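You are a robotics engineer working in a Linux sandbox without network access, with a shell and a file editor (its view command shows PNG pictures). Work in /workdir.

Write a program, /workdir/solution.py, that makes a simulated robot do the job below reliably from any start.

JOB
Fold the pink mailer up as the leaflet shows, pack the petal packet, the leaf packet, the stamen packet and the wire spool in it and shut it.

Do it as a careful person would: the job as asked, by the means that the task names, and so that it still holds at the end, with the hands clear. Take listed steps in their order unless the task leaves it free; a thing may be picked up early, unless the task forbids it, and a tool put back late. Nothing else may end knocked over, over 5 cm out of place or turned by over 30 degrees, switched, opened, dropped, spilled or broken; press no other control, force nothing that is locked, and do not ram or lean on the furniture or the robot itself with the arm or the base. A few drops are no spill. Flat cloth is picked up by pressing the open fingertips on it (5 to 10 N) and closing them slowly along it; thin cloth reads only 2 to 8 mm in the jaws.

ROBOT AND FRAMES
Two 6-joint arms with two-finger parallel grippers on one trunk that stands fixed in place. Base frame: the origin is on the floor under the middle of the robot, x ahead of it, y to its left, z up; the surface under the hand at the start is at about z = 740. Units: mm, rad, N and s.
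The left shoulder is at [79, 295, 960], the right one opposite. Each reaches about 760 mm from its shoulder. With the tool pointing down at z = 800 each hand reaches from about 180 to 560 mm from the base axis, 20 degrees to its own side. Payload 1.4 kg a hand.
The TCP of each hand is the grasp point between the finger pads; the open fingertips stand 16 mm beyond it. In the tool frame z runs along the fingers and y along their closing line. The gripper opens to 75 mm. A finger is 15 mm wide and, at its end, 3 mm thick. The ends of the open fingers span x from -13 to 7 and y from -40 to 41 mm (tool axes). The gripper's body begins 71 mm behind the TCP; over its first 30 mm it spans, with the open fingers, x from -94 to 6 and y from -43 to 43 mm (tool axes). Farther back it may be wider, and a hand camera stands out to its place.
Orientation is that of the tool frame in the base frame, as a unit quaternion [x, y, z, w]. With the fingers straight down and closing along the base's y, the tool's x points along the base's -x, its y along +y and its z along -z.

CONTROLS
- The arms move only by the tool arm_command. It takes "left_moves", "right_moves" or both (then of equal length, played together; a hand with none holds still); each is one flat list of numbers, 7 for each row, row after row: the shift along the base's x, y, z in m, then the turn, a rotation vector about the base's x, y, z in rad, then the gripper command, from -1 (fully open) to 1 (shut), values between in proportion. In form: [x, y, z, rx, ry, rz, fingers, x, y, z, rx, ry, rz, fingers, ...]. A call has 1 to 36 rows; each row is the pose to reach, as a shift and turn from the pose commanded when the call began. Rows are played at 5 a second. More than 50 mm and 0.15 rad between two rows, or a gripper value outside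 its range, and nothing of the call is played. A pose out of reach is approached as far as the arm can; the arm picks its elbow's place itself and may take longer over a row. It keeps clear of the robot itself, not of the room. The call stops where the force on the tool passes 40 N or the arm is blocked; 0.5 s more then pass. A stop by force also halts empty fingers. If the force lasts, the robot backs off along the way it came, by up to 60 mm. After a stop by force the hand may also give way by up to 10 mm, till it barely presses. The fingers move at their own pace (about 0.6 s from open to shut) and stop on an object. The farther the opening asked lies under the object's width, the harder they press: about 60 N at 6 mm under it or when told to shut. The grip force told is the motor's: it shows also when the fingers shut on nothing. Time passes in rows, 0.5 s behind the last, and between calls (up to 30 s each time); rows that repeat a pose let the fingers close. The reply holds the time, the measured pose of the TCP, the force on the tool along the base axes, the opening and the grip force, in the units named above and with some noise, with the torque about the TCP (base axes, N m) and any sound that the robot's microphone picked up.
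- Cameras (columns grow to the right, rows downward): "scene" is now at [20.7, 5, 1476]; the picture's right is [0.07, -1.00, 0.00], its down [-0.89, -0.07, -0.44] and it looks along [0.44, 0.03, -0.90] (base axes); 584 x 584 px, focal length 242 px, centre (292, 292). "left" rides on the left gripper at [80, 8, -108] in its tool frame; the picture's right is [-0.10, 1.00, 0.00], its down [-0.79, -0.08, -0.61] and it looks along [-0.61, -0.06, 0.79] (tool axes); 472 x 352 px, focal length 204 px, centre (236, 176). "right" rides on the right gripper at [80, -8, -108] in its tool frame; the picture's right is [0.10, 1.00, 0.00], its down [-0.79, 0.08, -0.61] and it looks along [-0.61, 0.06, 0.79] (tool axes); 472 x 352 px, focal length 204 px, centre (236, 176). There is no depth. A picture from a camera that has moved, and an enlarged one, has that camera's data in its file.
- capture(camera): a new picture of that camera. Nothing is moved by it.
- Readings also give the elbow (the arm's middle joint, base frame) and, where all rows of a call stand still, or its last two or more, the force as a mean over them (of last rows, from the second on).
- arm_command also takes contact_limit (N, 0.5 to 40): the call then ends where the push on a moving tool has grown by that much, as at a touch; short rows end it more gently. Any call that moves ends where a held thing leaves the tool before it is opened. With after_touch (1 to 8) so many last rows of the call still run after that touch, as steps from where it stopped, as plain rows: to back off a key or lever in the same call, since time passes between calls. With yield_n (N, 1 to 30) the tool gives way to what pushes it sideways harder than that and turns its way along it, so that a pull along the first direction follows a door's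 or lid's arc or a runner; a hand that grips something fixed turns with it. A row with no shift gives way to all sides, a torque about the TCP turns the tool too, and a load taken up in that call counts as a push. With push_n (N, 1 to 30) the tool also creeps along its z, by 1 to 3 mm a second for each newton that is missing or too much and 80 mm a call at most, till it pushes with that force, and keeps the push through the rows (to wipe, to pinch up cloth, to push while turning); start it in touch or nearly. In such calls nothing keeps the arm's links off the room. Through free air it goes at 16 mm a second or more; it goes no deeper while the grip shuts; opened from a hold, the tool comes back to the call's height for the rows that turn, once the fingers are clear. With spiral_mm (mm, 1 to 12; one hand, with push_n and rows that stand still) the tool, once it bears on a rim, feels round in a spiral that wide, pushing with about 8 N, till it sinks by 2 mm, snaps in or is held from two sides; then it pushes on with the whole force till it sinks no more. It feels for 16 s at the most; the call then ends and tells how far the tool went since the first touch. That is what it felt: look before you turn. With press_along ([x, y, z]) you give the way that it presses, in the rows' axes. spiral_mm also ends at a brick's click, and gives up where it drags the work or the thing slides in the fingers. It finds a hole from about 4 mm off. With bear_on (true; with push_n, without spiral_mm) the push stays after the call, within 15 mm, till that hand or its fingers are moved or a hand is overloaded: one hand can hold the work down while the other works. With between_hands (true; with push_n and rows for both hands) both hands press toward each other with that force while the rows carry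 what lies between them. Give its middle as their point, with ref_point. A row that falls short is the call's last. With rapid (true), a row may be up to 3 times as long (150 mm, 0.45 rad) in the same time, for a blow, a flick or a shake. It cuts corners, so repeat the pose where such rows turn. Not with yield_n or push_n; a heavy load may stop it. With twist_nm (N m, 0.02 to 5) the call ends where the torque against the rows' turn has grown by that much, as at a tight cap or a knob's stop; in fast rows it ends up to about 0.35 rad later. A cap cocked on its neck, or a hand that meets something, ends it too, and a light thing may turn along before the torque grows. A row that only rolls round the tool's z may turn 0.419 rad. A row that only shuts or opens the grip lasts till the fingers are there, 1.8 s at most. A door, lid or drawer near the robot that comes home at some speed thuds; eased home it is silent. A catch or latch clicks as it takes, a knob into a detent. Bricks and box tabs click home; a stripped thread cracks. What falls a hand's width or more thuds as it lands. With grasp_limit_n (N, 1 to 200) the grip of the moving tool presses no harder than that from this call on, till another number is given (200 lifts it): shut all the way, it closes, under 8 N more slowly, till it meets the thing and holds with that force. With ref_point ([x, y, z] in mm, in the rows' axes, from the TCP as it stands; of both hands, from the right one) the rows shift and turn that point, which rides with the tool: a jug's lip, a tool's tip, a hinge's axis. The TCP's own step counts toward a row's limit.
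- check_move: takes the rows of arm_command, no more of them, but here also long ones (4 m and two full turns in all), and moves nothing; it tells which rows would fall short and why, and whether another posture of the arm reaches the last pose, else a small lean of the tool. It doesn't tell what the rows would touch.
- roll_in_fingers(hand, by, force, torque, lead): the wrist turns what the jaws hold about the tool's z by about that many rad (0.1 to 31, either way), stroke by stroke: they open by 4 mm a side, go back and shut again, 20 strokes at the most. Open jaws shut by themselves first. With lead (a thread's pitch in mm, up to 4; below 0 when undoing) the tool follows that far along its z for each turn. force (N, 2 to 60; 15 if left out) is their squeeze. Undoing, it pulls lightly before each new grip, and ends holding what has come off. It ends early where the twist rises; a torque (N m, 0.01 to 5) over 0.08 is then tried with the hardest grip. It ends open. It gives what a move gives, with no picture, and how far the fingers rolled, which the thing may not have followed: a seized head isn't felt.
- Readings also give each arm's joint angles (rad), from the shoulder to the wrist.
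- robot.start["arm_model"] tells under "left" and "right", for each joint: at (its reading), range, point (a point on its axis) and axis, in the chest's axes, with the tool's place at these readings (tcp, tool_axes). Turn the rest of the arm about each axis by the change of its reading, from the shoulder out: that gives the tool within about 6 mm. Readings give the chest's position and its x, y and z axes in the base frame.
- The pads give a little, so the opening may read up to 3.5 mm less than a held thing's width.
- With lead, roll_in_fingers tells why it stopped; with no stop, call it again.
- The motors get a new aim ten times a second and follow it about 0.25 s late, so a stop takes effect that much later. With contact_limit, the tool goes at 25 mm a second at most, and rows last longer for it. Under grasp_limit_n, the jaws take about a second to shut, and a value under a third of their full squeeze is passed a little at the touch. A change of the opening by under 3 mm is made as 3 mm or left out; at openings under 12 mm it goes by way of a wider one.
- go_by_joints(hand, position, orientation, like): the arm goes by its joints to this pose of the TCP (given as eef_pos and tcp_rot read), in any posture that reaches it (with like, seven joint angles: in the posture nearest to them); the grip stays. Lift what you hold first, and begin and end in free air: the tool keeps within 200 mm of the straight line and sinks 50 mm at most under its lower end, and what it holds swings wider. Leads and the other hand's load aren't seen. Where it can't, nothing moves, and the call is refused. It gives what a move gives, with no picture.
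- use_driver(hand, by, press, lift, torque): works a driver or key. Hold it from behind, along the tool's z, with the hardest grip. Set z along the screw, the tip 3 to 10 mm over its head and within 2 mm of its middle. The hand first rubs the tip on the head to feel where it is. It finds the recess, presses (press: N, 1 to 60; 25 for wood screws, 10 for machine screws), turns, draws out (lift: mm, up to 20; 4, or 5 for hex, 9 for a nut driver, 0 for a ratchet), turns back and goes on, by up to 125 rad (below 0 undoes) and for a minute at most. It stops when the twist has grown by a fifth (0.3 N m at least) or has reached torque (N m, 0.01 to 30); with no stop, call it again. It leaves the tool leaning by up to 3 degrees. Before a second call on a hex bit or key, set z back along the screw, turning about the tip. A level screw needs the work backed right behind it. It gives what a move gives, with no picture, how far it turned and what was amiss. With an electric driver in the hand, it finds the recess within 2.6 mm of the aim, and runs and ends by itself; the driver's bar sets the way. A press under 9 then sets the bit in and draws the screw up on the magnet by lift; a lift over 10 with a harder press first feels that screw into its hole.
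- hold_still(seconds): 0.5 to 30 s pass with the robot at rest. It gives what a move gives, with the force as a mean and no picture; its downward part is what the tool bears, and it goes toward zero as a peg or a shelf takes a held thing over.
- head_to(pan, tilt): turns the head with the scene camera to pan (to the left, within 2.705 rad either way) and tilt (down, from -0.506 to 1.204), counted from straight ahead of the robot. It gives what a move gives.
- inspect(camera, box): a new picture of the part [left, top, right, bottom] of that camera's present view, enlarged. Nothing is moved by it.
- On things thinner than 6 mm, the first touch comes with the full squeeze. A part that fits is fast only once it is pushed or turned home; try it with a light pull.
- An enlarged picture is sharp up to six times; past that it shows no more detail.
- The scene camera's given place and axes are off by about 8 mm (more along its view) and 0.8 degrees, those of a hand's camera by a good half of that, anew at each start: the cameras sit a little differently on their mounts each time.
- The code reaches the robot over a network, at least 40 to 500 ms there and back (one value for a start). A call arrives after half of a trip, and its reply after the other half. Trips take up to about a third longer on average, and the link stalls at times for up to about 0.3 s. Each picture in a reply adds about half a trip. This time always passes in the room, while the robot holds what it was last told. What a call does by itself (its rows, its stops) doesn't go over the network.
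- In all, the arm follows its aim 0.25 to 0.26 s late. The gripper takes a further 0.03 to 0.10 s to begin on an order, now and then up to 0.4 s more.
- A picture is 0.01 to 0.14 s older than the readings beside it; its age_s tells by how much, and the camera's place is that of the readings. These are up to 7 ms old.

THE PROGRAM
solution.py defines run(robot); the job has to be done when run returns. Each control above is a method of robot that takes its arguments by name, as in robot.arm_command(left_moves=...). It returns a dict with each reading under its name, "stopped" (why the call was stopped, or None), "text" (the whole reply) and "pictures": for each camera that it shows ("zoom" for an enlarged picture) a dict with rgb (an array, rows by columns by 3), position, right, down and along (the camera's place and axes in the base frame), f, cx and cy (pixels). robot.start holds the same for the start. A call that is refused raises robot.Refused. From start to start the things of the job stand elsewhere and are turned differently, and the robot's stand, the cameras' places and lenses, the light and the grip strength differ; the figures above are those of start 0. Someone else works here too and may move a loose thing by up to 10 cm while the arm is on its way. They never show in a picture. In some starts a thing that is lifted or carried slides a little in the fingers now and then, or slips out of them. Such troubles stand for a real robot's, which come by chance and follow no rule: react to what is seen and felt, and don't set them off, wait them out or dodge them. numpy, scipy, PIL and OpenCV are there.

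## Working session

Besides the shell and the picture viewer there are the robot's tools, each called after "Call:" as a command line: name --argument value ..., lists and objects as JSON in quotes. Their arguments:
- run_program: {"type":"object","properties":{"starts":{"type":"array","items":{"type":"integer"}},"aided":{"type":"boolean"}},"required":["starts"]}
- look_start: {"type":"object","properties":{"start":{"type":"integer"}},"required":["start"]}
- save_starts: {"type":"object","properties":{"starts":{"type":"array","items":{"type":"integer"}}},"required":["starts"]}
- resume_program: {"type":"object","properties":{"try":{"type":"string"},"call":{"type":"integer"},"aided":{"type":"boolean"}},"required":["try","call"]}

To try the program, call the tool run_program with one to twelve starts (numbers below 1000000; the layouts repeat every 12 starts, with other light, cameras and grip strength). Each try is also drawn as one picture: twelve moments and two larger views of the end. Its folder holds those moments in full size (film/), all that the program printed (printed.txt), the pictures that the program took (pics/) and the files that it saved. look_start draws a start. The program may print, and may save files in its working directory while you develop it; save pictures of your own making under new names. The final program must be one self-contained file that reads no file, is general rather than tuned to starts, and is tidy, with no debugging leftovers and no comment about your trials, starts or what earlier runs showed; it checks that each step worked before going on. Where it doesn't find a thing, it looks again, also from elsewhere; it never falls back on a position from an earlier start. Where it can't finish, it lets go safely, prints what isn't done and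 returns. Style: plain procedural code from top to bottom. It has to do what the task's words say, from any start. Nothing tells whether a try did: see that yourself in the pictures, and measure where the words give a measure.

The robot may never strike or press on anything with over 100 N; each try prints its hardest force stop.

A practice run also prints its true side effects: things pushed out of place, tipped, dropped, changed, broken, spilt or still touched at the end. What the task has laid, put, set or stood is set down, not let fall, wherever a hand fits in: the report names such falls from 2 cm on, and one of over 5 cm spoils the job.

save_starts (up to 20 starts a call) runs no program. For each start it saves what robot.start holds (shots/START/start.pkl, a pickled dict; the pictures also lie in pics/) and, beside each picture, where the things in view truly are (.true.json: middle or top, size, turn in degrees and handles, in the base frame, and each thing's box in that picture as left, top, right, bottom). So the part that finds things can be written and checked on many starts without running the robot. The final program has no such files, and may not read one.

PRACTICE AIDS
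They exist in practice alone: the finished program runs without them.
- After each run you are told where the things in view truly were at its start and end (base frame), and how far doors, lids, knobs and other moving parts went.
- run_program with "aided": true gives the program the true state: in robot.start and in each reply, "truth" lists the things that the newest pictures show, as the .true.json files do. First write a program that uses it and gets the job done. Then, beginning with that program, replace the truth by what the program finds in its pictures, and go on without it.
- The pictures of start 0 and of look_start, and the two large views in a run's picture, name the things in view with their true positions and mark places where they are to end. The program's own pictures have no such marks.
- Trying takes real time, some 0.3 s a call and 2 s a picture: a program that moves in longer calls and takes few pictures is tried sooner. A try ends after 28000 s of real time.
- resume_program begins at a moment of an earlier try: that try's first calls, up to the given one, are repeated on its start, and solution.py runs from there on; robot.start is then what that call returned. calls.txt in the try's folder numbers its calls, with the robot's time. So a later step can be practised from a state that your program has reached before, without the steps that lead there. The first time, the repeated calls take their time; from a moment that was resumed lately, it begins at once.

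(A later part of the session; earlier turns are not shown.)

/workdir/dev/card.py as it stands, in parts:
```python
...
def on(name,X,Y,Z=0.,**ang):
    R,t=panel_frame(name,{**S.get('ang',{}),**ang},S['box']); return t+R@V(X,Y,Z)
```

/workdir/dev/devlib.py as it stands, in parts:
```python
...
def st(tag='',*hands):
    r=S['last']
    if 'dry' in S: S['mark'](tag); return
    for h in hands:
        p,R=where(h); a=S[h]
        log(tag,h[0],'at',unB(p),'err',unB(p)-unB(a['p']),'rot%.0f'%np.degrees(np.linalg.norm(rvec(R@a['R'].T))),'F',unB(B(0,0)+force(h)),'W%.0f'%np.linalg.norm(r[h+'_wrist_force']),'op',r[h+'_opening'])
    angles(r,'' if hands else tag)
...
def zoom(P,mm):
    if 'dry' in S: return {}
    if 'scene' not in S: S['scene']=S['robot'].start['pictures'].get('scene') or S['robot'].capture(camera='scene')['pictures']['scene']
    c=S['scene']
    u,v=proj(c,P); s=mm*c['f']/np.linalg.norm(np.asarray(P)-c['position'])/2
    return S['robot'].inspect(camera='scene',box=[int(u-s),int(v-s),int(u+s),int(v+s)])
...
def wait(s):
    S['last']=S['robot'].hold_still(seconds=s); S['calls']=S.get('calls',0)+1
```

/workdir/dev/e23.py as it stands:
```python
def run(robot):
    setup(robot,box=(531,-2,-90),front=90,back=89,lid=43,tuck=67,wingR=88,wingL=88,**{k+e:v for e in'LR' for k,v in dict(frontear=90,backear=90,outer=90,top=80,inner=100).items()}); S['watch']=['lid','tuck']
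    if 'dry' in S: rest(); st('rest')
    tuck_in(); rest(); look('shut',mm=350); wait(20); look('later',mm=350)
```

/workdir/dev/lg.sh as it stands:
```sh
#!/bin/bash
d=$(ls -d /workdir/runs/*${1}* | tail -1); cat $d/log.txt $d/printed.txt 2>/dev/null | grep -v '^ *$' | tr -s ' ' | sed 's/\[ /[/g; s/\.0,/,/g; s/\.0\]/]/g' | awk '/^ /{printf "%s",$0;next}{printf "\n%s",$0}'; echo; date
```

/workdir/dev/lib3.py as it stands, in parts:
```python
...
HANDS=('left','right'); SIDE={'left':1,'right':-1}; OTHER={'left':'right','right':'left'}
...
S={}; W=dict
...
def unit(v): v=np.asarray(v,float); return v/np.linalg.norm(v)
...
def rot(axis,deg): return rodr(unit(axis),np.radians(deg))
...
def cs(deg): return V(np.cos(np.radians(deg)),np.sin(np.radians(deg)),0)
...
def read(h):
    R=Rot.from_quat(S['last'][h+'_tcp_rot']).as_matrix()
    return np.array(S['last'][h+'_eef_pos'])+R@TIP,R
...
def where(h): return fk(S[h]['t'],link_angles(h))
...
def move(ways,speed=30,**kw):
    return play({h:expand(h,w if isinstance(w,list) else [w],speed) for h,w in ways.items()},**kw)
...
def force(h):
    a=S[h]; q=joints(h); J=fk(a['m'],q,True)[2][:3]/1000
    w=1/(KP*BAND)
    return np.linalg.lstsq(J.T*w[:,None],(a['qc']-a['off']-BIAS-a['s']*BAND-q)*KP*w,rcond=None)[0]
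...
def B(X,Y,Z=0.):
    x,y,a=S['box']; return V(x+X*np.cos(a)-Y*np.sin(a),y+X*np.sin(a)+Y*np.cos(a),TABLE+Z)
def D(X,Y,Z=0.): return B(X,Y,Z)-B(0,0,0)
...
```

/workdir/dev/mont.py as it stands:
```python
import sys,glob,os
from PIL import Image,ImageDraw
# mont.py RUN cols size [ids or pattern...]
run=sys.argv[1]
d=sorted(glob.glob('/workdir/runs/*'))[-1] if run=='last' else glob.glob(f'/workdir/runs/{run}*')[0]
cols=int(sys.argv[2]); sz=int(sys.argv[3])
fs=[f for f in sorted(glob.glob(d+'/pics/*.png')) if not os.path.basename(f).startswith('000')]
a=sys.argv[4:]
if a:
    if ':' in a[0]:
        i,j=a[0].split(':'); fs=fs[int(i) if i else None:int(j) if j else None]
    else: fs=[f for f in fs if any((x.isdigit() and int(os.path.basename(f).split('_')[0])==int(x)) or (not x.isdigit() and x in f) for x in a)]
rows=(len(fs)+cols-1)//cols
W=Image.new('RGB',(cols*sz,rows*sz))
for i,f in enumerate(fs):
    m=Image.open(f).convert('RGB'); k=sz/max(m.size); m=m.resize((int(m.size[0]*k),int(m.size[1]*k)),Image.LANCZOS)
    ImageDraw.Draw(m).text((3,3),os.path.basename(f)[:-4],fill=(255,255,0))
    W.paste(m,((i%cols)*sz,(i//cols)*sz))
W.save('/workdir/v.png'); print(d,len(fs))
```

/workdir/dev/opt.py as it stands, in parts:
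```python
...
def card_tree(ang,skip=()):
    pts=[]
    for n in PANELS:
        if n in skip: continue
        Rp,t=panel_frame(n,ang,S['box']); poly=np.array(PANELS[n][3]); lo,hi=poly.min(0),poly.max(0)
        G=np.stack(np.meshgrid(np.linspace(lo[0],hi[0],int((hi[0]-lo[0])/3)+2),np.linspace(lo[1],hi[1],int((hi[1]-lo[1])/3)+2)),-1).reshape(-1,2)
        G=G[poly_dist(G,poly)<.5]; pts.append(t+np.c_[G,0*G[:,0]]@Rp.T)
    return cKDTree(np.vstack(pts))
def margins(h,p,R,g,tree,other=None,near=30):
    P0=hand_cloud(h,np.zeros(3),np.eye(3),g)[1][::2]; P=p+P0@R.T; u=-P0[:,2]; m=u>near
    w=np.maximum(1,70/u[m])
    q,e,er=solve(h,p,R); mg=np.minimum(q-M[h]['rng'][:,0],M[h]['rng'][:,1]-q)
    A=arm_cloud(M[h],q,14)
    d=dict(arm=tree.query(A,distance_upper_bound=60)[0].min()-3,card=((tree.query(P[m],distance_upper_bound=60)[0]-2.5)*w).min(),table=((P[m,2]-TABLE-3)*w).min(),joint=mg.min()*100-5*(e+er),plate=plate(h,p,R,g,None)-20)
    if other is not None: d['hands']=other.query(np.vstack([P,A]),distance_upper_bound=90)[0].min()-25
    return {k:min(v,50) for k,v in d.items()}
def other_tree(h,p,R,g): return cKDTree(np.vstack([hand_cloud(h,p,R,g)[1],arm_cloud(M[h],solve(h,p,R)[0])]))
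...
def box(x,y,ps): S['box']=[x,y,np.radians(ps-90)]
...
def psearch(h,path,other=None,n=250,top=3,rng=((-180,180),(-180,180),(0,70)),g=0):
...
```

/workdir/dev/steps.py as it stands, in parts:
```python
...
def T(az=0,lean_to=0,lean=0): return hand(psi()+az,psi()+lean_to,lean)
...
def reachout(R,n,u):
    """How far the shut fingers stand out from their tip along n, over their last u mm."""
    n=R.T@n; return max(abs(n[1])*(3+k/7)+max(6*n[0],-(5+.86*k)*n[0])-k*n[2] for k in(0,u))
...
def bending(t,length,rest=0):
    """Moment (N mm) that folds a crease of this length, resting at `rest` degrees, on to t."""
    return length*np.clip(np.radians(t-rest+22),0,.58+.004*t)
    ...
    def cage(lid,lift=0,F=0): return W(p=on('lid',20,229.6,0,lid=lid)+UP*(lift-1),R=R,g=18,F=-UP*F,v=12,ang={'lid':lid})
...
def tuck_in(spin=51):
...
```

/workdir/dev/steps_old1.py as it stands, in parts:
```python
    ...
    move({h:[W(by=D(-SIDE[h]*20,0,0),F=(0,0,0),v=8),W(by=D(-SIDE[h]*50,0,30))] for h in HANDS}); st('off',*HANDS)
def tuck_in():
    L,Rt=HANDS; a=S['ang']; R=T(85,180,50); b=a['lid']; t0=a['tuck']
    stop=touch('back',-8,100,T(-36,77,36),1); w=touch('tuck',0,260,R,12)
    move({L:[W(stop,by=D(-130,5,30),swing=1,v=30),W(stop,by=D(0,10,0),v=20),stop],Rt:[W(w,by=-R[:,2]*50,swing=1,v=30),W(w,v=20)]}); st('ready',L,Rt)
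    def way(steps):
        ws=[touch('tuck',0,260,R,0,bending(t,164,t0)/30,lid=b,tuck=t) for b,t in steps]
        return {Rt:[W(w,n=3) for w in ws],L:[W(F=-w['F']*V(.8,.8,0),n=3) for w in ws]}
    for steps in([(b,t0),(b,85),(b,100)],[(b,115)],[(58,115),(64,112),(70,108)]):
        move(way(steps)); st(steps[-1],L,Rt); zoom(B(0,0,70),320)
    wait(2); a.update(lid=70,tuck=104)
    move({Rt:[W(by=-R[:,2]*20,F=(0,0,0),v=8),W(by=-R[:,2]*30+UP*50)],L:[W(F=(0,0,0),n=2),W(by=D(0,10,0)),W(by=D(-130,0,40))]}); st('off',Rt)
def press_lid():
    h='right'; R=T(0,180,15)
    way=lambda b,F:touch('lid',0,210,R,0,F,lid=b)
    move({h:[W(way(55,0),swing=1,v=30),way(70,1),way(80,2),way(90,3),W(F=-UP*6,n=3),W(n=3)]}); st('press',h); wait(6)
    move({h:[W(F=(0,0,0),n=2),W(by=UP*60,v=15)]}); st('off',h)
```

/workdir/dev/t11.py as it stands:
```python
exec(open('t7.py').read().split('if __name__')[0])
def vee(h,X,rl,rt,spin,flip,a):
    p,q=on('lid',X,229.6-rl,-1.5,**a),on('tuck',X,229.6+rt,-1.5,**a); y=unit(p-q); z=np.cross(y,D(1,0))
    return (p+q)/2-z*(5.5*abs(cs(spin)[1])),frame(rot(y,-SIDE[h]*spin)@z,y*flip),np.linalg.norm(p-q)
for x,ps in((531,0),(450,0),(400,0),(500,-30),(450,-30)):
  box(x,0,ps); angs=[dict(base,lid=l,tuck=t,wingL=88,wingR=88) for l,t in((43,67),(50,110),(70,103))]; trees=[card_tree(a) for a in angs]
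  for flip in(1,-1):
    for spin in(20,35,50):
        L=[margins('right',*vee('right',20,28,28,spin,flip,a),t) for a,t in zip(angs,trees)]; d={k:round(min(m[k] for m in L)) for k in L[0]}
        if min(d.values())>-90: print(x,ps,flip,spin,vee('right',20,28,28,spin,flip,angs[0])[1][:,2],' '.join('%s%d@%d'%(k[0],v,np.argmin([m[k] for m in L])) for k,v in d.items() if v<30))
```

Call:
resume_program --try "038_start0" --call 272 --aided true

```text
start 0: the program ran to its end; ended at 780 s after 21 calls; force stops 0; side effects: none; picture: runs/039_start0/film.png
truly, at the start (base frame, mm): pink mailer middle [365.0, 81.0, 741.0], turned -89.0 degrees; petal packet middle [385.0, 404.0, 749.0], turned -99.0 degrees; pink mailer inside top [369.0, 81.0, 743.0], turned -89.0 degrees; leaf packet middle [489.0, 312.0, 748.0], turned 140.0 degrees; stamen packet middle [276.0, -341.0, 748.0], turned 123.0 degrees; wire spool middle [445.0, -329.0, 748.0], turned -89.0 degrees; pink mailer left outer wall middle [362.0, 211.0, 741.0], turned to -0.0 degrees (shut 90.0, open 0.0); pink mailer left wall top middle [361.0, 246.0, 741.0], turned to 0.0 degrees (shut 90.0, open 0.0); pink mailer left front ear middle [276.0, 199.0, 741.0], turned to -0.0 degrees (shut 90.0, open 0.0); pink mailer left inner wall middle [361.0, 280.0, 741.0], turned to 0.0 degrees (shut 90.0, open 0.0); pink mailer left back ear middle [449.0, 203.0, 741.0], turned to 0.0 degrees (shut 90.0, open 0.0); pink mailer right front ear middle [282.0, -41.0, 741.0], turned to -0.0 degrees (shut 90.0, open 0.0); pink mailer front wall middle [278.0, 79.0, 741.0], turned to 0.0 degrees (shut 90.0, open 0.0); pink mailer right wall top middle [369.0, -84.0, 741.0], turned to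 0.0 degrees (shut 90.0, open 0.0); pink mailer right outer wall middle [368.0, -49.0, 741.0], turned to -0.0 degrees (shut 90.0, open 0.0); pink mailer right inner wall middle [370.0, -118.0, 741.0], turned to 0.0 degrees (shut 90.0, open 0.0)
truly, at the end (base frame, mm): pink mailer middle [545.0, -3.0, 741.0], turned -89.0 degrees; petal packet middle [385.0, 404.0, 749.0], turned -99.0 degrees; leaf packet middle [491.0, 266.0, 748.0], turned 141.0 degrees; stamen packet middle [276.0, -341.0, 748.0], turned 123.0 degrees; wire spool middle [447.0, -281.0, 748.0], turned -90.0 degrees; pink mailer right wall top middle [547.0, -98.0, 805.0], turned to 79.3 degrees (shut 90.0, open 0.0); pink mailer right lid wing middle [542.0, -91.0, 803.0], turned to 88.5 degrees (shut 90.0, open 0.0); pink mailer left wall top middle [544.0, 92.0, 805.0], turned to 81.6 degrees (shut 90.0, open 0.0); pink mailer left lid wing middle [539.0, 84.0, 803.0], turned to 88.5 degrees (shut 90.0, open 0.0); pink mailer right outer wall middle [547.0, -102.0, 773.0], turned to 89.7 degrees (shut 90.0, open 0.0); pink mailer right inner wall middle [547.0, -94.0, 775.0], turned to 99.9 degrees (shut 90.0, open 0.0); pink mailer left outer wall middle [544.0, 95.0, 773.0], turned to 89.6 degrees (shut 90.0, open 0.0); pink mailer left inner wall middle [544.0, 88.0, 775.0], turned to 97.7 degrees (shut 90.0, open 0.0); pink mailer tuck flap middle [476.0, -4.0, 829.0], turned to 56.3 degrees (shut 90.0, open 0.0); pink mailer front wall middle [489.0, -4.0, 773.0], turned to 91.0 degrees (shut 90.0, open 0.0); pink mailer lid middle [549.0, -3.0, 825.0], turned to 66.9 degrees (shut 90.0, open 0.0)
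truly, parts that move: pink mailer left outer wall turns from 90 (shut) to 0 (open) degrees: -0 at the start, -0 to 89.6 on the way, 89.6 at the end; pink mailer left wall top turns from 90 (shut) to 0 (open) degrees: 0 at the start, 0 to 81.6 on the way, 81.6 at the end; pink mailer left front ear turns from 90 (shut) to 0 (open) degrees: -0 at the start, -0 to -0 on the way, -0 at the end; pink mailer left inner wall turns from 90 (shut) to 0 (open) degrees: 0 at the start, 0 to 97.9 on the way, 97.7 at the end; pink mailer left back ear turns from 90 (shut) to 0 (open) degrees: 0 at the start, 0 to 0 on the way, 0 at the end; pink mailer right front ear turns from 90 (shut) to 0 (open) degrees: -0 at the start, -0 to -0 on the way, -0 at the end; pink mailer front wall turns from 90 (shut) to 0 (open) degrees: 0 at the start, 0 to 91 on the way, 91 at the end; pink mailer right wall top turns from 90 (shut) to 0 (open) degrees: 0 at the start, 0 to 79.7 on the way, 79.3 at the end
```

```bash
cd /workdir; dev/lg.sh 039; python3 dev/mont.py 039 4 300 -8:
```

```text
seated r at [31.1 -27.4 127.6] err [1.1 -6.4 -6.4] rot2 F [0. 0.2 -1.2] W9 op 48.4 tuck=68 lid=46 wingR=88 topR=79 innerR=100 front=90 outerR=90 back=91 wingL=88 topL=82 [([528, -2, 741], -90, 0)]
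(47, 95, 1.2) r at [31.4 -26.6 124.7] err [1.4 -5.9 -0.9] rot2 F [-1.2 1.4 -2.7] W5 op 40.5 tuck=79 lid=50 innerL=98 [([534, -1, 741], -90, 0)]
(49, 115, 1) r at [30. -23.9 119.7] err [-0. -4.6 -0.6] rot1 F [-1. 1.7 -2.2] W5 op 32.8 tuck=82 lid=53 [([545, 1, 741], -89, 0)]
(68, 115, 2) r at [31.6 -33.1 96.6] err [1.6 0.1 4.4] rot0 F [-2.6 3.8 -4.6] W4 op 32.8 tuck=84 lid=65 [([546, 1, 741], -88, 0)]
(74, 60, 2.5) r at [31.9 -49.2 70.8] err [1.9 -4.7 -4.6] rot1 F [0.4 -1.3 -2.2] W4 op 59.9 tuck=67 lid=77 [([551, 0, 746], -87, 5)]
(92, 60, 7) r at [31.8 -45. 52.3] err [1.8 4.3 1.1] rot1 F [1.7 -2.9 -6.5] W8 op 60.2 tuck=56 lid=85 [([551, 0, 742], -87, 1)]
held r at [32.2 -44.7 51.9] err [2.2 4.6 0.8] rot2 F [1.9 -3.3 -6.3] W8 op 60.2 tuck=55 lid=86 
off r at [59.1 -67.9 138.3] err [-0.9 1.4 2.2] rot0 F [0.6 -0.7 0.6] W4 op 59.6 tuck=56 lid=67 [([545, -3, 741], -89, 0)] LOOK shut call 9 t=0 outerL=90 tuck=56 lid=67  LOOK later call 10 t=0 tuck=56 lid=67 
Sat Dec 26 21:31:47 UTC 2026
/workdir/runs/039_start0 8
```

View /workdir/v.png

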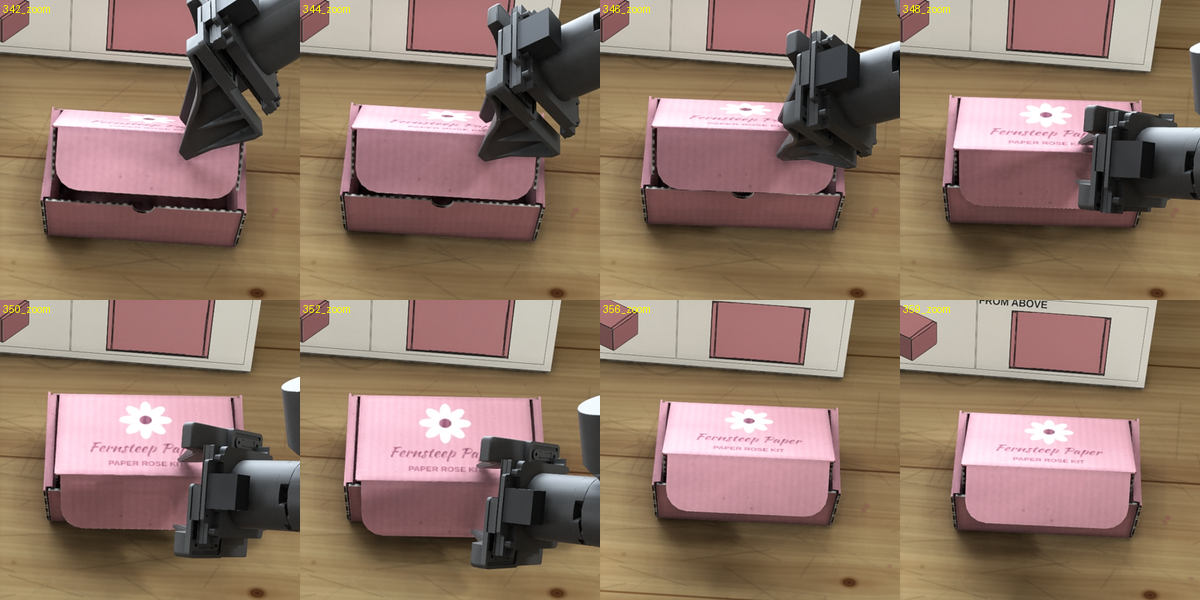

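```bash
cd /workdir/dev
cat > t12.py <<'E'
exec(open('t11.py').read().split('for x,ps')[0])
from multiprocessing import Pool
def touch(name,X,Y,a,clear=0):
    def f(R):
        p=on(name,X,Y,0,**a); n=on(name,X,Y,-1,**a)-p
        return p+n*(1.5+clear+reachout(R,-n,20))
    return f
def job(b):
    box(*b); angs=[dict(base,lid=l,tuck=t,wingL=88,wingR=88) for l,t in((43,67),(50,110),(70,103))]; trees=[card_tree(a) for a in angs]
    L=[margins('right',*vee('right',0,28,28,35,-1,a),t) for a,t in zip(angs,trees)]; d={k:round(min(m[k] for m in L)) for k in L[0]}
    o=other_tree('right',*vee('right',0,28,28,35,-1,angs[0]))
    return b,min(d.values()),psearch('left',[(touch('back',0,100,angs[0]),angs[0],())],o,n=200,top=2)
with Pool(2) as p:
    for r in p.map(job,[(380,30,0),(410,30,0),(380,30,20),(410,30,20),(380,60,-15),(440,30,30)]): print(*r)
E
time python3 t12.py
```

```text
(380, 30, 0) 31 [(17, [5, 61, 38], 'a50 c17 t44 j21 p50 h21'), (16, [6, 60, 38], 'a50 c18 t43 j20 p50 h20')]
(410, 30, 0) 31 [(11, [11, 67, 37], 'a50 c11 t45 j17 p50 h15'), (-2, [-131, 102, 75], 'a37 c-2 t8 j47 p50 h10')]
(380, 30, 20) 25 [(34, [-27, 48, 46], 'a50 c35 t41 j40 p50 h40'), (23, [73, 33, 43], 'a50 c27 t28 j25 p50 h27')]
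(410, 30, 20) 11 [(32, [-28, 54, 50], 'a50 c32 t40 j38 p50 h40'), (20, [75, 38, 43], 'a50 c24 t28 j22 p50 h24')]
(380, 60, -15) 31 [(6, [15, 72, 36], 'a50 c7 t48 j11 p50 h10'), (-2, [-131, 102, 76], 'a23 c-2 t8 j15 p50 h11')]
(440, 30, 30) -36 [(34, [-36, 49, 52], 'a50 c35 t40 j42 p50 h42'), (19, [67, 34, 45], 'a50 c25 t23 j22 p50 h22')]
real	0m15.792s
user	0m30.801s
sys	0m0.133s
```

```bash
cd /workdir/dev; cat > t13.py <<'E'
exec(open('t7.py').read().split('if __name__')[0])
def finger(p,R,g,toward):
    s=np.sign(R[:,1]@toward)*g/2; return p-R[:,1]*s,R,g
box(531,0,0); angs=[dict(base,lid=l,tuck=t,wingL=88,wingR=88) for l,t in((43,67),(47,115),(68,110))]; trees=[card_tree(a) for a in angs]
for az in(90,-90):
  for lt in(180,-165,-150):
    R=rot(unit(T(90,180,48)[:,1]),0)@T(90,180,48) if az==90 else T(-90,180,48)
    R=rot(R[:,1]*np.sign(R[2,1]),{180:0,-165:15,-150:30}[lt])@R
    ps=[finger(on('tuck',0,261.6,-2,**a),R,34,-UP) for a in angs]
    L=[margins('right',*p,t) for p,t in zip(ps,trees)]; d={k:round(min(m[k] for m in L)) for k in L[0]}
    print(az,lt,R[:,2],d)
    if min(d.values())>0:
      o=[other_tree('right',*p) for p in ps]
      for paz in(90,-90):
        for lean in(25,35,45):
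          L=[margins('left',B(-96,10,67),T(paz,90,lean),50,t,oo) for t,oo in zip(trees,o)]; d={k:round(min(m[k] for m in L)) for k in L[0]}
          if min(d.values())>-15: print('     pin',paz,lean,d)
E
time python3 t13.py
```

```text
90 180 [ 0.7 -0.  -0.7] {'arm': 50, 'card': 32, 'table': 50, 'joint': 50, 'plate': 50}
     pin 90 25 {'arm': 50, 'card': 30, 'table': 50, 'joint': 23, 'plate': 50, 'hands': 13}
     pin 90 35 {'arm': 50, 'card': 41, 'table': 50, 'joint': 27, 'plate': 50, 'hands': 13}
     pin 90 45 {'arm': 50, 'card': 50, 'table': 50, 'joint': 30, 'plate': 50, 'hands': 14}
     pin -90 35 {'arm': 50, 'card': -3, 'table': 50, 'joint': 50, 'plate': 50, 'hands': -14}
     pin -90 45 {'arm': 50, 'card': 6, 'table': 50, 'joint': 50, 'plate': 50, 'hands': -10}
90 -165 [ 0.7  0.3 -0.6] {'arm': 50, 'card': 27, 'table': 50, 'joint': 50, 'plate': 50}
     pin 90 25 {'arm': 50, 'card': 30, 'table': 50, 'joint': 23, 'plate': 50, 'hands': 23}
     pin 90 35 {'arm': 50, 'card': 41, 'table': 50, 'joint': 27, 'plate': 50, 'hands': 31}
     pin 90 45 {'arm': 50, 'card': 50, 'table': 50, 'joint': 30, 'plate': 50, 'hands': 39}
     pin -90 25 {'arm': 50, 'card': -4, 'table': 50, 'joint': 42, 'plate': 50, 'hands': -9}
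     pin -90 35 {'arm': 50, 'card': -3, 'table': 50, 'joint': 50, 'plate': 50, 'hands': 5}
     pin -90 45 {'arm': 50, 'card': 6, 'table': 50, 'joint': 50, 'plate': 50, 'hands': 17}
90 -150 [ 0.6  0.5 -0.6] {'arm': 50, 'card': 19, 'table': 50, 'joint': 50, 'plate': 50}
     pin 90 25 {'arm': 50, 'card': 30, 'table': 50, 'joint': 23, 'plate': 50, 'hands': 34}
     pin 90 35 {'arm': 50, 'card': 41, 'table': 50, 'joint': 27, 'plate': 50, 'hands': 50}
     pin 90 45 {'arm': 50, 'card': 50, 'table': 50, 'joint': 30, 'plate': 50, 'hands': 50}
     pin -90 25 {'arm': 50, 'card': -4, 'table': 50, 'joint': 42, 'plate': 50, 'hands': 7}
     pin -90 35 {'arm': 50, 'card': -3, 'table': 50, 'joint': 50, 'plate': 50, 'hands': 25}
     pin -90 45 {'arm': 50, 'card': 6, 'table': 50, 'joint': 50, 'plate': 50, 'hands': 43}
-90 180 [ 0.7 -0.  -0.7] {'arm': 50, 'card': 32, 'table': 50, 'joint': -23, 'plate': 50}
-90 -165 [ 0.7  0.3 -0.6] {'arm': 50, 'card': 15, 'table': 50, 'joint': 4, 'plate': 50}
     pin 90 25 {'arm': 50, 'card': 30, 'table': 50, 'joint': 23, 'plate': 50, 'hands': 39}
     pin 90 35 {'arm': 50, 'card': 41, 'table': 50, 'joint': 27, 'plate': 50, 'hands': 50}
     pin 90 45 {'arm': 50, 'card': 50, 'table': 50, 'joint': 30, 'plate': 50, 'hands': 50}
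     pin -90 25 {'arm': 50, 'card': -4, 'table': 50, 'joint': 42, 'plate': 50, 'hands': 17}
     pin -90 35 {'arm': 50, 'card': -3, 'table': 50, 'joint': 50, 'plate': 50, 'hands': 36}
     pin -90 45 {'arm': 50, 'card': 6, 'table': 50, 'joint': 50, 'plate': 50, 'hands': 50}
-90 -150 [ 0.6  0.5 -0.6] {'arm': 50, 'card': 4, 'table': 50, 'joint': 11, 'plate': 50}
     pin 90 25 {'arm': 50, 'card': 30, 'table': 50, 'joint': 23, 'plate': 50, 'hands': 40}
     pin 90 35 {'arm': 50, 'card': 41, 'table': 50, 'joint': 27, 'plate': 50, 'hands': 50}
     pin 90 45 {'arm': 50, 'card': 50, 'table': 50, 'joint': 30, 'plate': 50, 'hands': 50}
     pin -90 25 {'arm': 50, 'card': -4, 'table': 50, 'joint': 42, 'plate': 50, 'hands': 17}
     pin -90 35 {'arm': 50, 'card': -3, 'table': 50, 'joint': 50, 'plate': 50, 'hands': 36}
     pin -90 45 {'arm': 50, 'card': 6, 'table': 50, 'joint': 50, 'plate': 50, 'hands': 50}
real	0m1.268s
user	0m1.270s
sys	0m0.106s
```

```bash
cd /workdir/dev; python3 - <<'E'
s=open('steps.py').read()
s=s[:s.index('def vee')]+'''def tuck_in():
    L,Rt=HANDS; a=S['ang']; b,t0=a['lid'],a['tuck']; R=T(90,180,48); R=rot(R[:,1]*np.sign(R[2,1]),15)@R; X=0
    def push(lid,t,F=1,clear=0,g=36,steep=55):
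        p=on('tuck',X,263,-1.5,lid=lid,tuck=t); n=on('tuck',X,263,-2.5,lid=lid,tuck=t)-p; tilt=min(t+lid-90,steep)
        return W(finger(p+n*(clear+1.5+3*max(0,n[2]-.6)),R,g,-UP),F=F*bending(t,164,t0)/34*(D(0,cs(tilt)[1])-UP*cs(tilt)[0]),n=3,ang={'lid':lid,'tuck':t})
    def top(lid,g,F):
        p=on('lid',X,209,-1.5,lid=lid); n=on('lid',X,209,-2.5,lid=lid)-p
        return W(finger(p+n,R,g,UP),F=-n*F,n=3,ang={'lid':lid,'tuck':96})
    move({L:[W(p=B(-150,0,85),R=T(90,90,35),g=56,at=(0,0,0),swing=1),W(p=B(-105,0,76),v=20),W(p=B(-91.5,0,74),n=3),W(by=-UP*5,n=2),W(F=-UP*5,n=2),W(F=-UP*22,n=4)],
          Rt:[W(push(b,t0,0,50),swing=1,n=0),W(push(b,t0,0,8),n=0,v=20)]},grasp_limit_n=200); st('pinned',L,Rt); zoom(B(0,0,70),300)
    for steps in([(b,t0,0),(b+1,80),(b+2,92)],[(46,104),(47,116)],[(54,116,1,0,33,50),(61,114,1,0,33,50),(68,112,1,0,33,50)]):
        move({Rt:[push(*s) for s in steps]}); st(steps[-1],Rt,L); zoom(B(0,0,70),300)
    for steps in([(70,45,2.5),(74,60,3)],[(82,60,3),(90,60,3.5),(92,60,7)]):
        move({Rt:[top(*s) for s in steps]}); st(steps[-1],Rt); zoom(B(0,0,70),300)
    move({L:[W(F=(0,0,0),n=3),W(by=D(-30,0,40))]}); wait(5); st('held',Rt)
    move({Rt:[W(F=(0,0,0),n=3),W(by=D(0,-10,15),v=5),W(by=D(30,-10,70))]}); st('off',Rt)
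'''
open('steps.py','w').write(s)
E
./mk.sh lib3.py cal_const.py card.py devlib.py steps.py e23.py; python3 dry.py
```

```text
rest t=3 n=1 {}
pinned t=10 n=2 {}
(45, 92) t=13 n=3 {}
(47, 116) t=15 n=4 {}
(68, 112, 1, 0, 33, 50) t=17 n=5 {}
(74, 60, 3) t=19 n=6 {}
(92, 60, 7) t=22 n=7 {}
held t=30 n=8 {}
off t=33 n=9 {'r tuck/fing': -9}
end t=58 n=10 {}
```

Call:
resume_program --try "038_start0" --call 272 --aided true

```text
start 0: the program ran to its end; ended at 782 s after 22 calls; force stops 0; side effects: none; picture: runs/040_start0/film.png
truly, at the start (base frame, mm): pink mailer middle [365.0, 81.0, 741.0], turned -89.0 degrees; petal packet middle [385.0, 404.0, 749.0], turned -99.0 degrees; pink mailer inside top [369.0, 81.0, 743.0], turned -89.0 degrees; leaf packet middle [489.0, 312.0, 748.0], turned 140.0 degrees; stamen packet middle [276.0, -341.0, 748.0], turned 123.0 degrees; wire spool middle [445.0, -329.0, 748.0], turned -89.0 degrees; pink mailer left outer wall middle [362.0, 211.0, 741.0], turned to -0.0 degrees (shut 90.0, open 0.0); pink mailer left wall top middle [361.0, 246.0, 741.0], turned to 0.0 degrees (shut 90.0, open 0.0); pink mailer left front ear middle [276.0, 199.0, 741.0], turned to -0.0 degrees (shut 90.0, open 0.0); pink mailer left inner wall middle [361.0, 280.0, 741.0], turned to 0.0 degrees (shut 90.0, open 0.0); pink mailer left back ear middle [449.0, 203.0, 741.0], turned to 0.0 degrees (shut 90.0, open 0.0); pink mailer right front ear middle [282.0, -41.0, 741.0], turned to -0.0 degrees (shut 90.0, open 0.0); pink mailer front wall middle [278.0, 79.0, 741.0], turned to 0.0 degrees (shut 90.0, open 0.0); pink mailer right wall top middle [369.0, -84.0, 741.0], turned to 0.0 degrees (shut 90.0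, open 0.0); pink mailer right outer wall middle [368.0, -49.0, 741.0], turned to -0.0 degrees (shut 90.0, open 0.0); pink mailer right inner wall middle [370.0, -118.0, 741.0], turned to 0.0 degrees (shut 90.0, open 0.0)
truly, at the end (base frame, mm): pink mailer middle [531.0, -5.0, 741.0], turned -89.0 degrees; petal packet middle [385.0, 404.0, 749.0], turned -99.0 degrees; leaf packet middle [491.0, 266.0, 748.0], turned 141.0 degrees; stamen packet middle [276.0, -341.0, 748.0], turned 123.0 degrees; wire spool middle [447.0, -281.0, 748.0], turned -90.0 degrees; pink mailer right wall top middle [533.0, -100.0, 805.0], turned to 79.3 degrees (shut 90.0, open 0.0); pink mailer right outer wall middle [533.0, -104.0, 773.0], turned to 89.7 degrees (shut 90.0, open 0.0); pink mailer left wall top middle [530.0, 90.0, 805.0], turned to 81.8 degrees (shut 90.0, open 0.0); pink mailer right inner wall middle [532.0, -97.0, 775.0], turned to 100.0 degrees (shut 90.0, open 0.0); pink mailer right lid wing middle [533.0, -93.0, 779.0], turned to 89.0 degrees (shut 90.0, open 0.0); pink mailer left outer wall middle [530.0, 93.0, 773.0], turned to 89.6 degrees (shut 90.0, open 0.0); pink mailer left inner wall middle [530.0, 86.0, 774.0], turned to 97.6 degrees (shut 90.0, open 0.0); pink mailer left lid wing middle [531.0, 82.0, 779.0], turned to 88.9 degrees (shut 90.0, open 0.0); pink mailer front wall middle [474.0, -6.0, 773.0], turned to 89.2 degrees (shut 90.0, open 0.0); pink mailer tuck flap middle [477.0, -6.0, 772.0], turned to 88.4 degrees (shut 90.0, open 0.0); pink mailer lid middle [531.0, -5.0, 802.0], turned to 91.2 degrees (shut 90.0, open 0.0)
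truly, parts that move: pink mailer left outer wall turns from 90 (shut) to 0 (open) degrees: -0 at the start, -0 to 90.1 on the way, 89.6 at the end; pink mailer left wall top turns from 90 (shut) to 0 (open) degrees: 0 at the start, 0 to 81.8 on the way, 81.8 at the end; pink mailer left front ear turns from 90 (shut) to 0 (open) degrees: -0 at the start, -0 to 89.7 on the way, 89.7 at the end; pink mailer left inner wall turns from 90 (shut) to 0 (open) degrees: 0 at the start, 0 to 97.7 on the way, 97.6 at the end; pink mailer left back ear turns from 90 (shut) to 0 (open) degrees: 0 at the start, 0 to 0 on the way, 0 at the end; pink mailer right front ear turns from 90 (shut) to 0 (open) degrees: -0 at the start, -0 to -0 on the way, -0 at the end; pink mailer front wall turns from 90 (shut) to 0 (open) degrees: 0 at the start, 0 to 90.2 on the way, 89.2 at the end; pink mailer right wall top turns from 90 (shut) to 0 (open) degrees: 0 at the start, 0 to 79.3 on the way, 79.3 at the end
```

```bash
cd /workdir; dev/lg.sh 040; python3 dev/mont.py 040 4 300 -8:
```

```text
pinned l at [-95.4 -5.3 57. ] err [-3.9 -5.3 -12. ] rot2 F [-0.4 -0. -22.6] W26 op 56.1
pinned r at [-2.1 -39.6 158.8] err [-2.1 -0.1 -1.4] rot1 F [-0.3 1.3 -0.8] W2 op 36.4 topL=82 wingL=88 tuck=67 outerL=90 innerL=98 lid=43 back=91 front=90 wingR=88 topR=79 [([531, -5, 741], -89, 0)]
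(45, 92) r at [0.9 -30.4 135.5] err [0.9 2. 0.2] rot0 F [0.1 2.3 -2. ] W5 op 36.4
(45, 92) l at [-96.3 -5.2 56.1] err [-4.8 -5.2 -12.9] rot2 F [-0.2 -0.1 -22.8] W26 op 56.1 tuck=93 lid=43 innerR=100 
(47, 116) r at [1.4 -20.1 125.6] err [1.4 2.7 2.1] rot1 F [-0.1 4. -2.6] W8 op 36.5
(47, 116) l at [-96.2 -4.5 57.1] err [-4.7 -4.5 -11.9] rot2 F [-0.1 -0.1 -22.9] W27 op 56.1 tuck=116 lid=41 
(68, 112, 1, 0, 33, 50) r at [1.7 -29.1 96.7] err [1.7 7.2 10.3] rot2 F [-0.8 4.4 -4.6] W6 op 33.0
(68, 112, 1, 0, 33, 50) l at [-96. -4.8 56.4] err [-4.5 -4.8 -12.6] rot2 F [-0.2 -0.1 -22.9] W26 op 56.1 tuck=118 lid=60 
(74, 60, 3) r at [0.7 -43.3 75.7] err [0.7 4. 5. ] rot1 F [-0.3 -1.6 -3.7] W5 op 60.5 tuck=105 lid=64 
(92, 60, 7) r at [3.1 -54.7 35.9] err [3.1 -2.7 -7.2] rot1 F [0.1 -0.7 -7.6] W8 op 60.6 tuck=88 frontearL=90 lid=91 
held r at [2.6 -55.1 35.8] err [2.6 -3.1 -7.4] rot1 F [-0.1 0.2 -8.6] W8 op 60.8 tuck=88 lid=91 
off r at [28.4 -71.1 129.7] err [-1.6 0.9 1.5] rot1 F [0.4 -0.7 0.3] W5 op 60.1 tuck=88 lid=91  LOOK shut call 10 t=0 outerR=90 tuck=88  LOOK later call 11 t=0 tuck=88 lid=91 
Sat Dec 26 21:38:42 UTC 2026
/workdir/runs/040_start0 8
```

View /workdir/v.png

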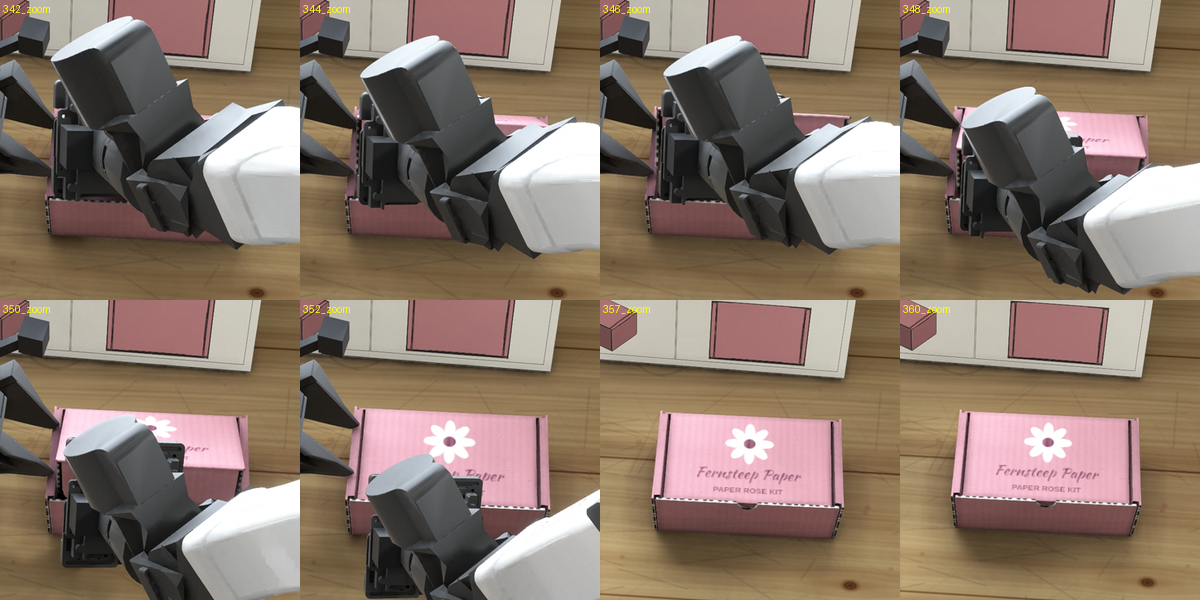

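```bash
cd /workdir/dev
cat vis0.py a9.py; cat e5.py; ls ../runs/005_start0 ../shots/0 ../shots/0/pics; python3 -c "
import json;print(json.dumps(json.load(open('/workdir/shots/0/pics/000_scene.true.json')))[:1800])"
```

```text
from scipy.optimize import least_squares
from scipy.ndimage import map_coordinates
HALF=[(10.5,-118),(94.8,-118),(94.8,-116.5),(122,-114.6),(146,-100.8),(146,-63),(142.5,-59.5),(161.2,-57.8),(161.2,-53.8),(227.6,-50.4),(227.6,50.4),(161.2,53.8),(161.2,57.8),(142.5,59.5),(146,63),(146,101.3),(122,115.6),(94.8,117.5),(86.8,122),(99,124.6),(114.2,134.7),(126.8,149),(140.2,168.5),(140.2,203.7),(86.8,222.6),(86.8,229.6),(81.8,229.6),(81.8,266.5),(79.2,276),(72.2,283.6),(62,286.6)]
OUTLINE=np.array(HALF+[(-x,y) for x,y in HALF[::-1]])
def outline_points(step=4):
    P=[];N=[];I=[]
    for i in range(len(OUTLINE)-1):
        a,b=OUTLINE[i],OUTLINE[i+1]; L=np.linalg.norm(b-a)
        if L<9 or (abs(abs(a[1])-58.6)<1 and abs(abs(b[1])-58.6)<1): continue
        for t in np.arange(3,L-2.9,step):
            p=a+(b-a)*t/L
            if abs(p[0])>227 and 15<abs(p[1])<44: continue
            P.append(p); N.append([(b-a)[1]/L,-(b-a)[0]/L]); I.append(i)
    return np.array(P),np.array(N),np.array(I)
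def pinkness(rgb):
    f=cv2.GaussianBlur(rgb.astype(np.float32),(0,0),0.6)+8
    r,b=np.log(f[...,0]/f[...,1]),np.log(f[...,2]/f[...,1])
    m=(r>0.13)&(r<0.5)&(b>-0.17)&(b<0.2)&(f[...,0]>100)&(r-abs(b)>0.12)
    r0,b0=np.median(r[m]),np.median(b[m])
    return b-b0,r-r0,f
def moved(c,x,about=None):
    R=Rot.from_rotvec(x[3:6]).as_matrix(); o=c['position'] if about is None else about
    return dict(c,position=o+R@(c['position']-o)+x[:3],right=R@c['right'],down=R@c['down'],along=R@c['along'])
def to_base(pose,P,z):
    c,s=np.cos(pose[2]),np.sin(pose[2]); P=np.asarray(P,float)
    return np.stack([pose[0]+c*P[...,0]-s*P[...,1],pose[1]+s*P[...,0]+c*P[...,1],np.broadcast_to(z,P.shape[:-1])],-1)
def find_edges(c,pose,reach):
    P,N,I=outline_points()
    out=to_base([0,0,pose[2]],N,0); top=to_base(pose,P,743.)
    facing=((c['position']-top)*out).sum(1)>0
    X=to_base(pose,P,np.where(facing,740.5,743.))
    uv=proj(c,X); t=proj(c,X+np.cross([0,0,1],out))-uv; n=np.c_[t[:,1],-t[:,0]]; n/=np.linalg.norm(n,axis=1)[:,None]
    n*=np.sign(((proj(c,X+out)-uv)*n).sum(1))[:,None]
    pk,pr,f=pinkness(c['rgb']); s=np.arange(-reach-4,reach+4.01,0.5)
    xy=uv[:,None]+n[:,None]*s[None,:,None]-0.5
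    smp=lambda a:map_coordinates(a,[xy[...,1],xy[...,0]],order=1,cval=np.nan)
    k=smp(pk); kr=smp(pr); B=smp(f[...,2]); Rr=smp(f[...,0])
    ok=np.zeros(len(P),bool); d=np.zeros(len(P))
    for i in range(len(P)):
        g=np.nan_to_num((B[i,6:-10]-B[i,10:-6])*(k[i,2:-14]>-0.12)*(abs(kr[i,2:-14])<0.13)*(k[i,14:-2]<-0.25)*(kr[i,14:-2]>-0.16)*(Rr[i,2:-14]>70))
        j=g.argmax()
        if g[j]<15 or (X[i]-c['position'])@c['along']<20: continue
        b=B[i,j+3:j+14]
        if not np.isfinite(b).all(): continue
        w=np.clip(b[:-1]-b[1:],0,None)**2
        d[i]=(w*(s[j+3:j+13]+.25)).sum()/w.sum(); ok[i]=True
    return X[ok],(uv+n*d[:,None])[ok],n[ok],I[ok]
def fit_camera(c,pose,reaches=(24,16,8,4,3)):
    x=np.zeros(6)
    for reach in reaches:
        X,uv,n,I=find_edges(moved(c,x),pose,reach)
        res=lambda x:np.r_[((proj(moved(c,x),X)-uv)*n).sum(1),x[:3]/20,x[3:]/0.1]
        x=least_squares(res,x,loss='soft_l1' if reach>8 else 'cauchy',f_scale=reach/8,x_scale=[1,1,1,.005,.005,.005]).x
    r=res(x)[:-6]
    return x,r,X,uv,I
exec(open('a8.py').read().split('for s,(am,L)')[0])
import json
FLEX=0.125/KP; BACK=-0.0017
out={}
for s,(am,L) in cal.items():
  out[s]={}
  for h in HANDS:
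    m=arm_model({'arm_model':am},h); D=[]
    for l in L:
        if l['tag']=='scene': out[s]['scene']=np.round(l['x'],4).tolist()
        if l['tag']!=h: continue
        p,R=l['r']; q,e=ik(m,p,R,m['at']); c=l['c']; c2=moved(c,l['x'])
        A=lambda c:Rot.from_matrix(np.c_[c['right'],c['down'],c['along']]).as_matrix()
        D.append((q,R.T@(c['position']-p),R.T@A(c),c2['position'],A(c2),grav(m,q),l['s']))
    def res(x,full=False):
        o=[]
        for q,t,Rc,pc,Ac,g,sg in D:
            p,R=fk(m,q+x[:6]+FLEX*g+BACK*sg)
            Rb=Rot.from_rotvec(x[15:18]).as_matrix(); p=Rb@(p-m['pt'][0])+m['pt'][0]+x[12:15]; R=Rb@R
            dp=p+R@(t+x[6:9])-pc; dr=rvec(R@Rot.from_rotvec(x[9:12]).as_matrix()@Rc@Ac.T)
            o.append(np.r_[dp+np.cross(dr,-R@t),np.degrees(dr)*2.5])
        if full: return np.array(o)
        return np.r_[np.ravel(o),x[:6]/.1,x[6:9]/4,x[9:12]/.008,x[12:15]/20,x[15:]/.03]
    x=least_squares(res,np.zeros(18),x_scale='jac').x; r=res(x,True)
    print(s,h,np.sqrt((r**2).mean(0)),x[6:9]); out[s][h]=np.round(x,4).tolist()
open('/tmp/cal_const.py','w').write('CAL='+json.dumps(out).replace('"0"','0').replace('"5"','5')+'\n')
# finger pictures
x=np.array(out[0]['left']); am=cal[0][0]; m=arm_model({'arm_model':am},'left'); ims=[]
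for name,tip,R0,rv,axes,off in(('003',[331.6,60.5,992.7],frame([0,-1,0],[0,0,1]),[.2,3.3,1.5],0,-37.5),('003',[331.6,60.5,992.7],frame([0,-1,0],[0,0,1]),[.2,3.3,1.5],0,40),('008',[326.9,58.8,998.2],frame([0,-1,0],[1,0,0]),[.1,-.1,.2],1,0)):
    R=Rot.from_rotvec(np.radians(rv)).as_matrix()@R0; q,e=ik(m,np.array(tip),R,m['at']); p,R=fk(m,q+x[:6]+FLEX*grav(m,q))
    Rb=Rot.from_rotvec(x[15:18]).as_matrix(); p=Rb@(p-m['pt'][0])+m['pt'][0]+x[12:15]; R=Rb@R
    c={k:np.array(v) for k,v in json.load(open(f'../runs/003_start0/pics/{name}_zoom.json')).items()}; c=moved(c,np.array(out[0]['scene']))
    im=cv2.imread(f'../runs/003_start0/pics/{name}_zoom.png'); k=3
    U,Z=np.meshgrid(np.arange(-100,100,1/k),np.arange(-150,15,1/k)); T=np.zeros(U.shape+(3,)); T[...,axes]=U; T[...,1-axes]=off; T[...,2]=Z
    uv=proj(c,p+T@R.T).astype(np.float32)-.5; o=cv2.remap(im,uv[...,0],uv[...,1],cv2.INTER_CUBIC); o=np.clip(o*1.5,0,255).astype(np.uint8)
    for u in range(-100,100,20): cv2.line(o,((u+100)*k,0),((u+100)*k,600),(0,255,255) if u==0 else (120,120,0))
    for z in range(-140,15,20): cv2.line(o,(0,(z+150)*k),(600,(z+150)*k),(0,255,255) if z==0 else (120,120,0))
    ims.append(o)
cv2.imwrite('../v.png',np.hstack(ims))
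def roll_up(h,hinge,out,L,az,amax,Z,press=8,sq=4,step=5):
    log('TRY',h,press,sq,step)
    R0=hand(az); sg=np.sign(R0[:,1]@out); R0=frame(-UP,out*sg); ax=np.cross(out,UP)
    A=hinge+out*(L+5-75)+UP*3
    def pose(a,g=75): 
        R=rot(ax,a)@R0; return W(p=A+R[:,1]*sg*g/2,R=R)
    w=pose(-2.3)
    move(**{h:[W(p=w['p']+UP*30,R=w['R'],g=75),W(p=w['p']+UP*5,v=12),W(p=w['p'],n=2),W(F=-UP*press,at=[0,-sg*15,0],n=3)]},grasp_limit_n=sq)
    move(**{h:[W(pose(-2.3,70),g=0,n=6)]}); st('shut',[h]); log('grip',S['last'][h+'_finger_force'])
    g=S['last'][h+'_opening']; d=g-L; a0=0
    for a in amax:
        way=[]
        for t in np.arange(a0+step,a+1,step):
            e=V(L*np.cos(np.radians(t))+d,L*np.sin(np.radians(t)))
            way.append(W(pose(np.degrees(np.arctan2(e[1],e[0]))-2.3,np.linalg.norm(e)),at=[0,-sg*36,0],n=1))
        r=move(**{h:way}); a0=a; log(a,'op',r[h+'_opening']); angles(r)
        if r[h+'_opening']<g-12: break
    move(**{h:[W(g=75,F=[0,0,0],n=4),W(p=S[h]['p']+S[h]['R']@[0,0,-30]),W(p=S[h]['p']+UP*40,R=R0)]}); tbox(Z())
def run(robot):
    init(robot); S['box']=[365,81,np.radians(-88.8)]
    for h in HANDS: set_cal(h,CAL[0][h])
    move(right=W(p=V(300,-350,900)))
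    for press,sq,step in ((14,8,7),(22,15,7),(22,15,7)):
        roll_up('left',B(-164.6,0),D(-1,0),63,0,(14,28,42),lambda:zoom(B(-170,0,20),220),press,sq,step)
    move(left=W(p=V(300,350,900),R=hand(0)))
    for press,sq,step in ((14,8,7),(14,8,7)):
        roll_up('right',B(94.8,82),D(1,0),51,0,(14,28,42),lambda:zoom(B(110,70,20),220),press,sq,step)
    for press,sq,step in ((22,15,7),):
        roll_up('right',B(94.8,-82),D(1,0),51,0,(14,28,42),lambda:zoom(B(110,-70,20),220),press,sq,step)
../runs/005_start0:
calls.txt
film
film.png
log.pkl
pics
printed.txt
solution.py

../shots/0:
pics
start.pkl

../shots/0/pics:
000_left.json
000_left.png
000_left.true.json
000_right.json
000_right.png
000_right.true.json
000_scene.json
000_scene.png
000_scene.true.json
{"time_s": 0.0, "things": [{"name": "pink mailer", "centre": [365.0, 81.0, 741.0], "size": [196.0, 113.0, 3.0], "yaw": -89.0, "tilt": 0, "foot_top_z": [740.0, 743.0], "box": [245, 279, 305, 312]}, {"name": "petal packet", "centre": [385.0, 404.0, 749.0], "size": [64.0, 46.0, 18.0], "yaw": -99.0, "tilt": 0, "foot_top_z": [740.0, 758.0], "box": [170, 278, 194, 292]}, {"name": "pink mailer inside", "top": [369.0, 81.0, 743.0], "size": [152.0, 86.0], "yaw": -89.0}, {"name": "leaf packet", "centre": [489.0, 312.0, 748.0], "size": [60.0, 36.0, 17.0], "yaw": 140.0, "tilt": 0, "foot_top_z": [740.0, 757.0], "box": [205, 255, 225, 269]}, {"name": "stamen packet", "centre": [276.0, -341.0, 748.0], "size": [50.0, 30.0, 17.0], "yaw": 123.0, "tilt": 0, "foot_top_z": [740.0, 757.0], "box": [396, 320, 416, 337]}, {"name": "wire spool", "centre": [445.0, -329.0, 748.0], "size": [40.0, 40.0, 17.0], "yaw": -89.0, "tilt": 0, "foot_top_z": [740.0, 757.0], "box": [389, 275, 402, 288]}, {"name": "pink mailer left outer wall", "centre": [362.0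, 211.0, 741.0], "moves": "turns", "axis": [1.0, 0.02, 0.0], "pivot": [363.0, 179.0, 741.0], "now": -0.0, "shut_open": [90.0, 0.0], "box": [225, 278, 249, 310]}, {"name": "pink mailer left wall top", "centre": [361.0, 246.0, 741.0], "moves": "turns", "axis": [1.0, 0.02, 0.0], "pivot": [361.0, 242.0, 741.0], "now": 0.0, "shut_open": [90.0, 0.0], "box": [224, 279, 231, 308]}, {"name": "pink mailer left front ear", "centre": [276.0, 199.0, 741.0], "handles": [[279.0, 218.0, 741.0]], "moves": "turns", "axis": [1.0, 0.02, 0.0], "pivot": [274.0, 173.0, 741.0], "now": -0.0, "shut_open": [90.0, 0.0], "box": [228, 310, 246, 327]}, {"name": "pink mailer left inner wall", "centre": [361.0, 280.0, 741.0], "handles": [[360.0, 303.0, 741.0]], "moves": "turns", "axis": 
```

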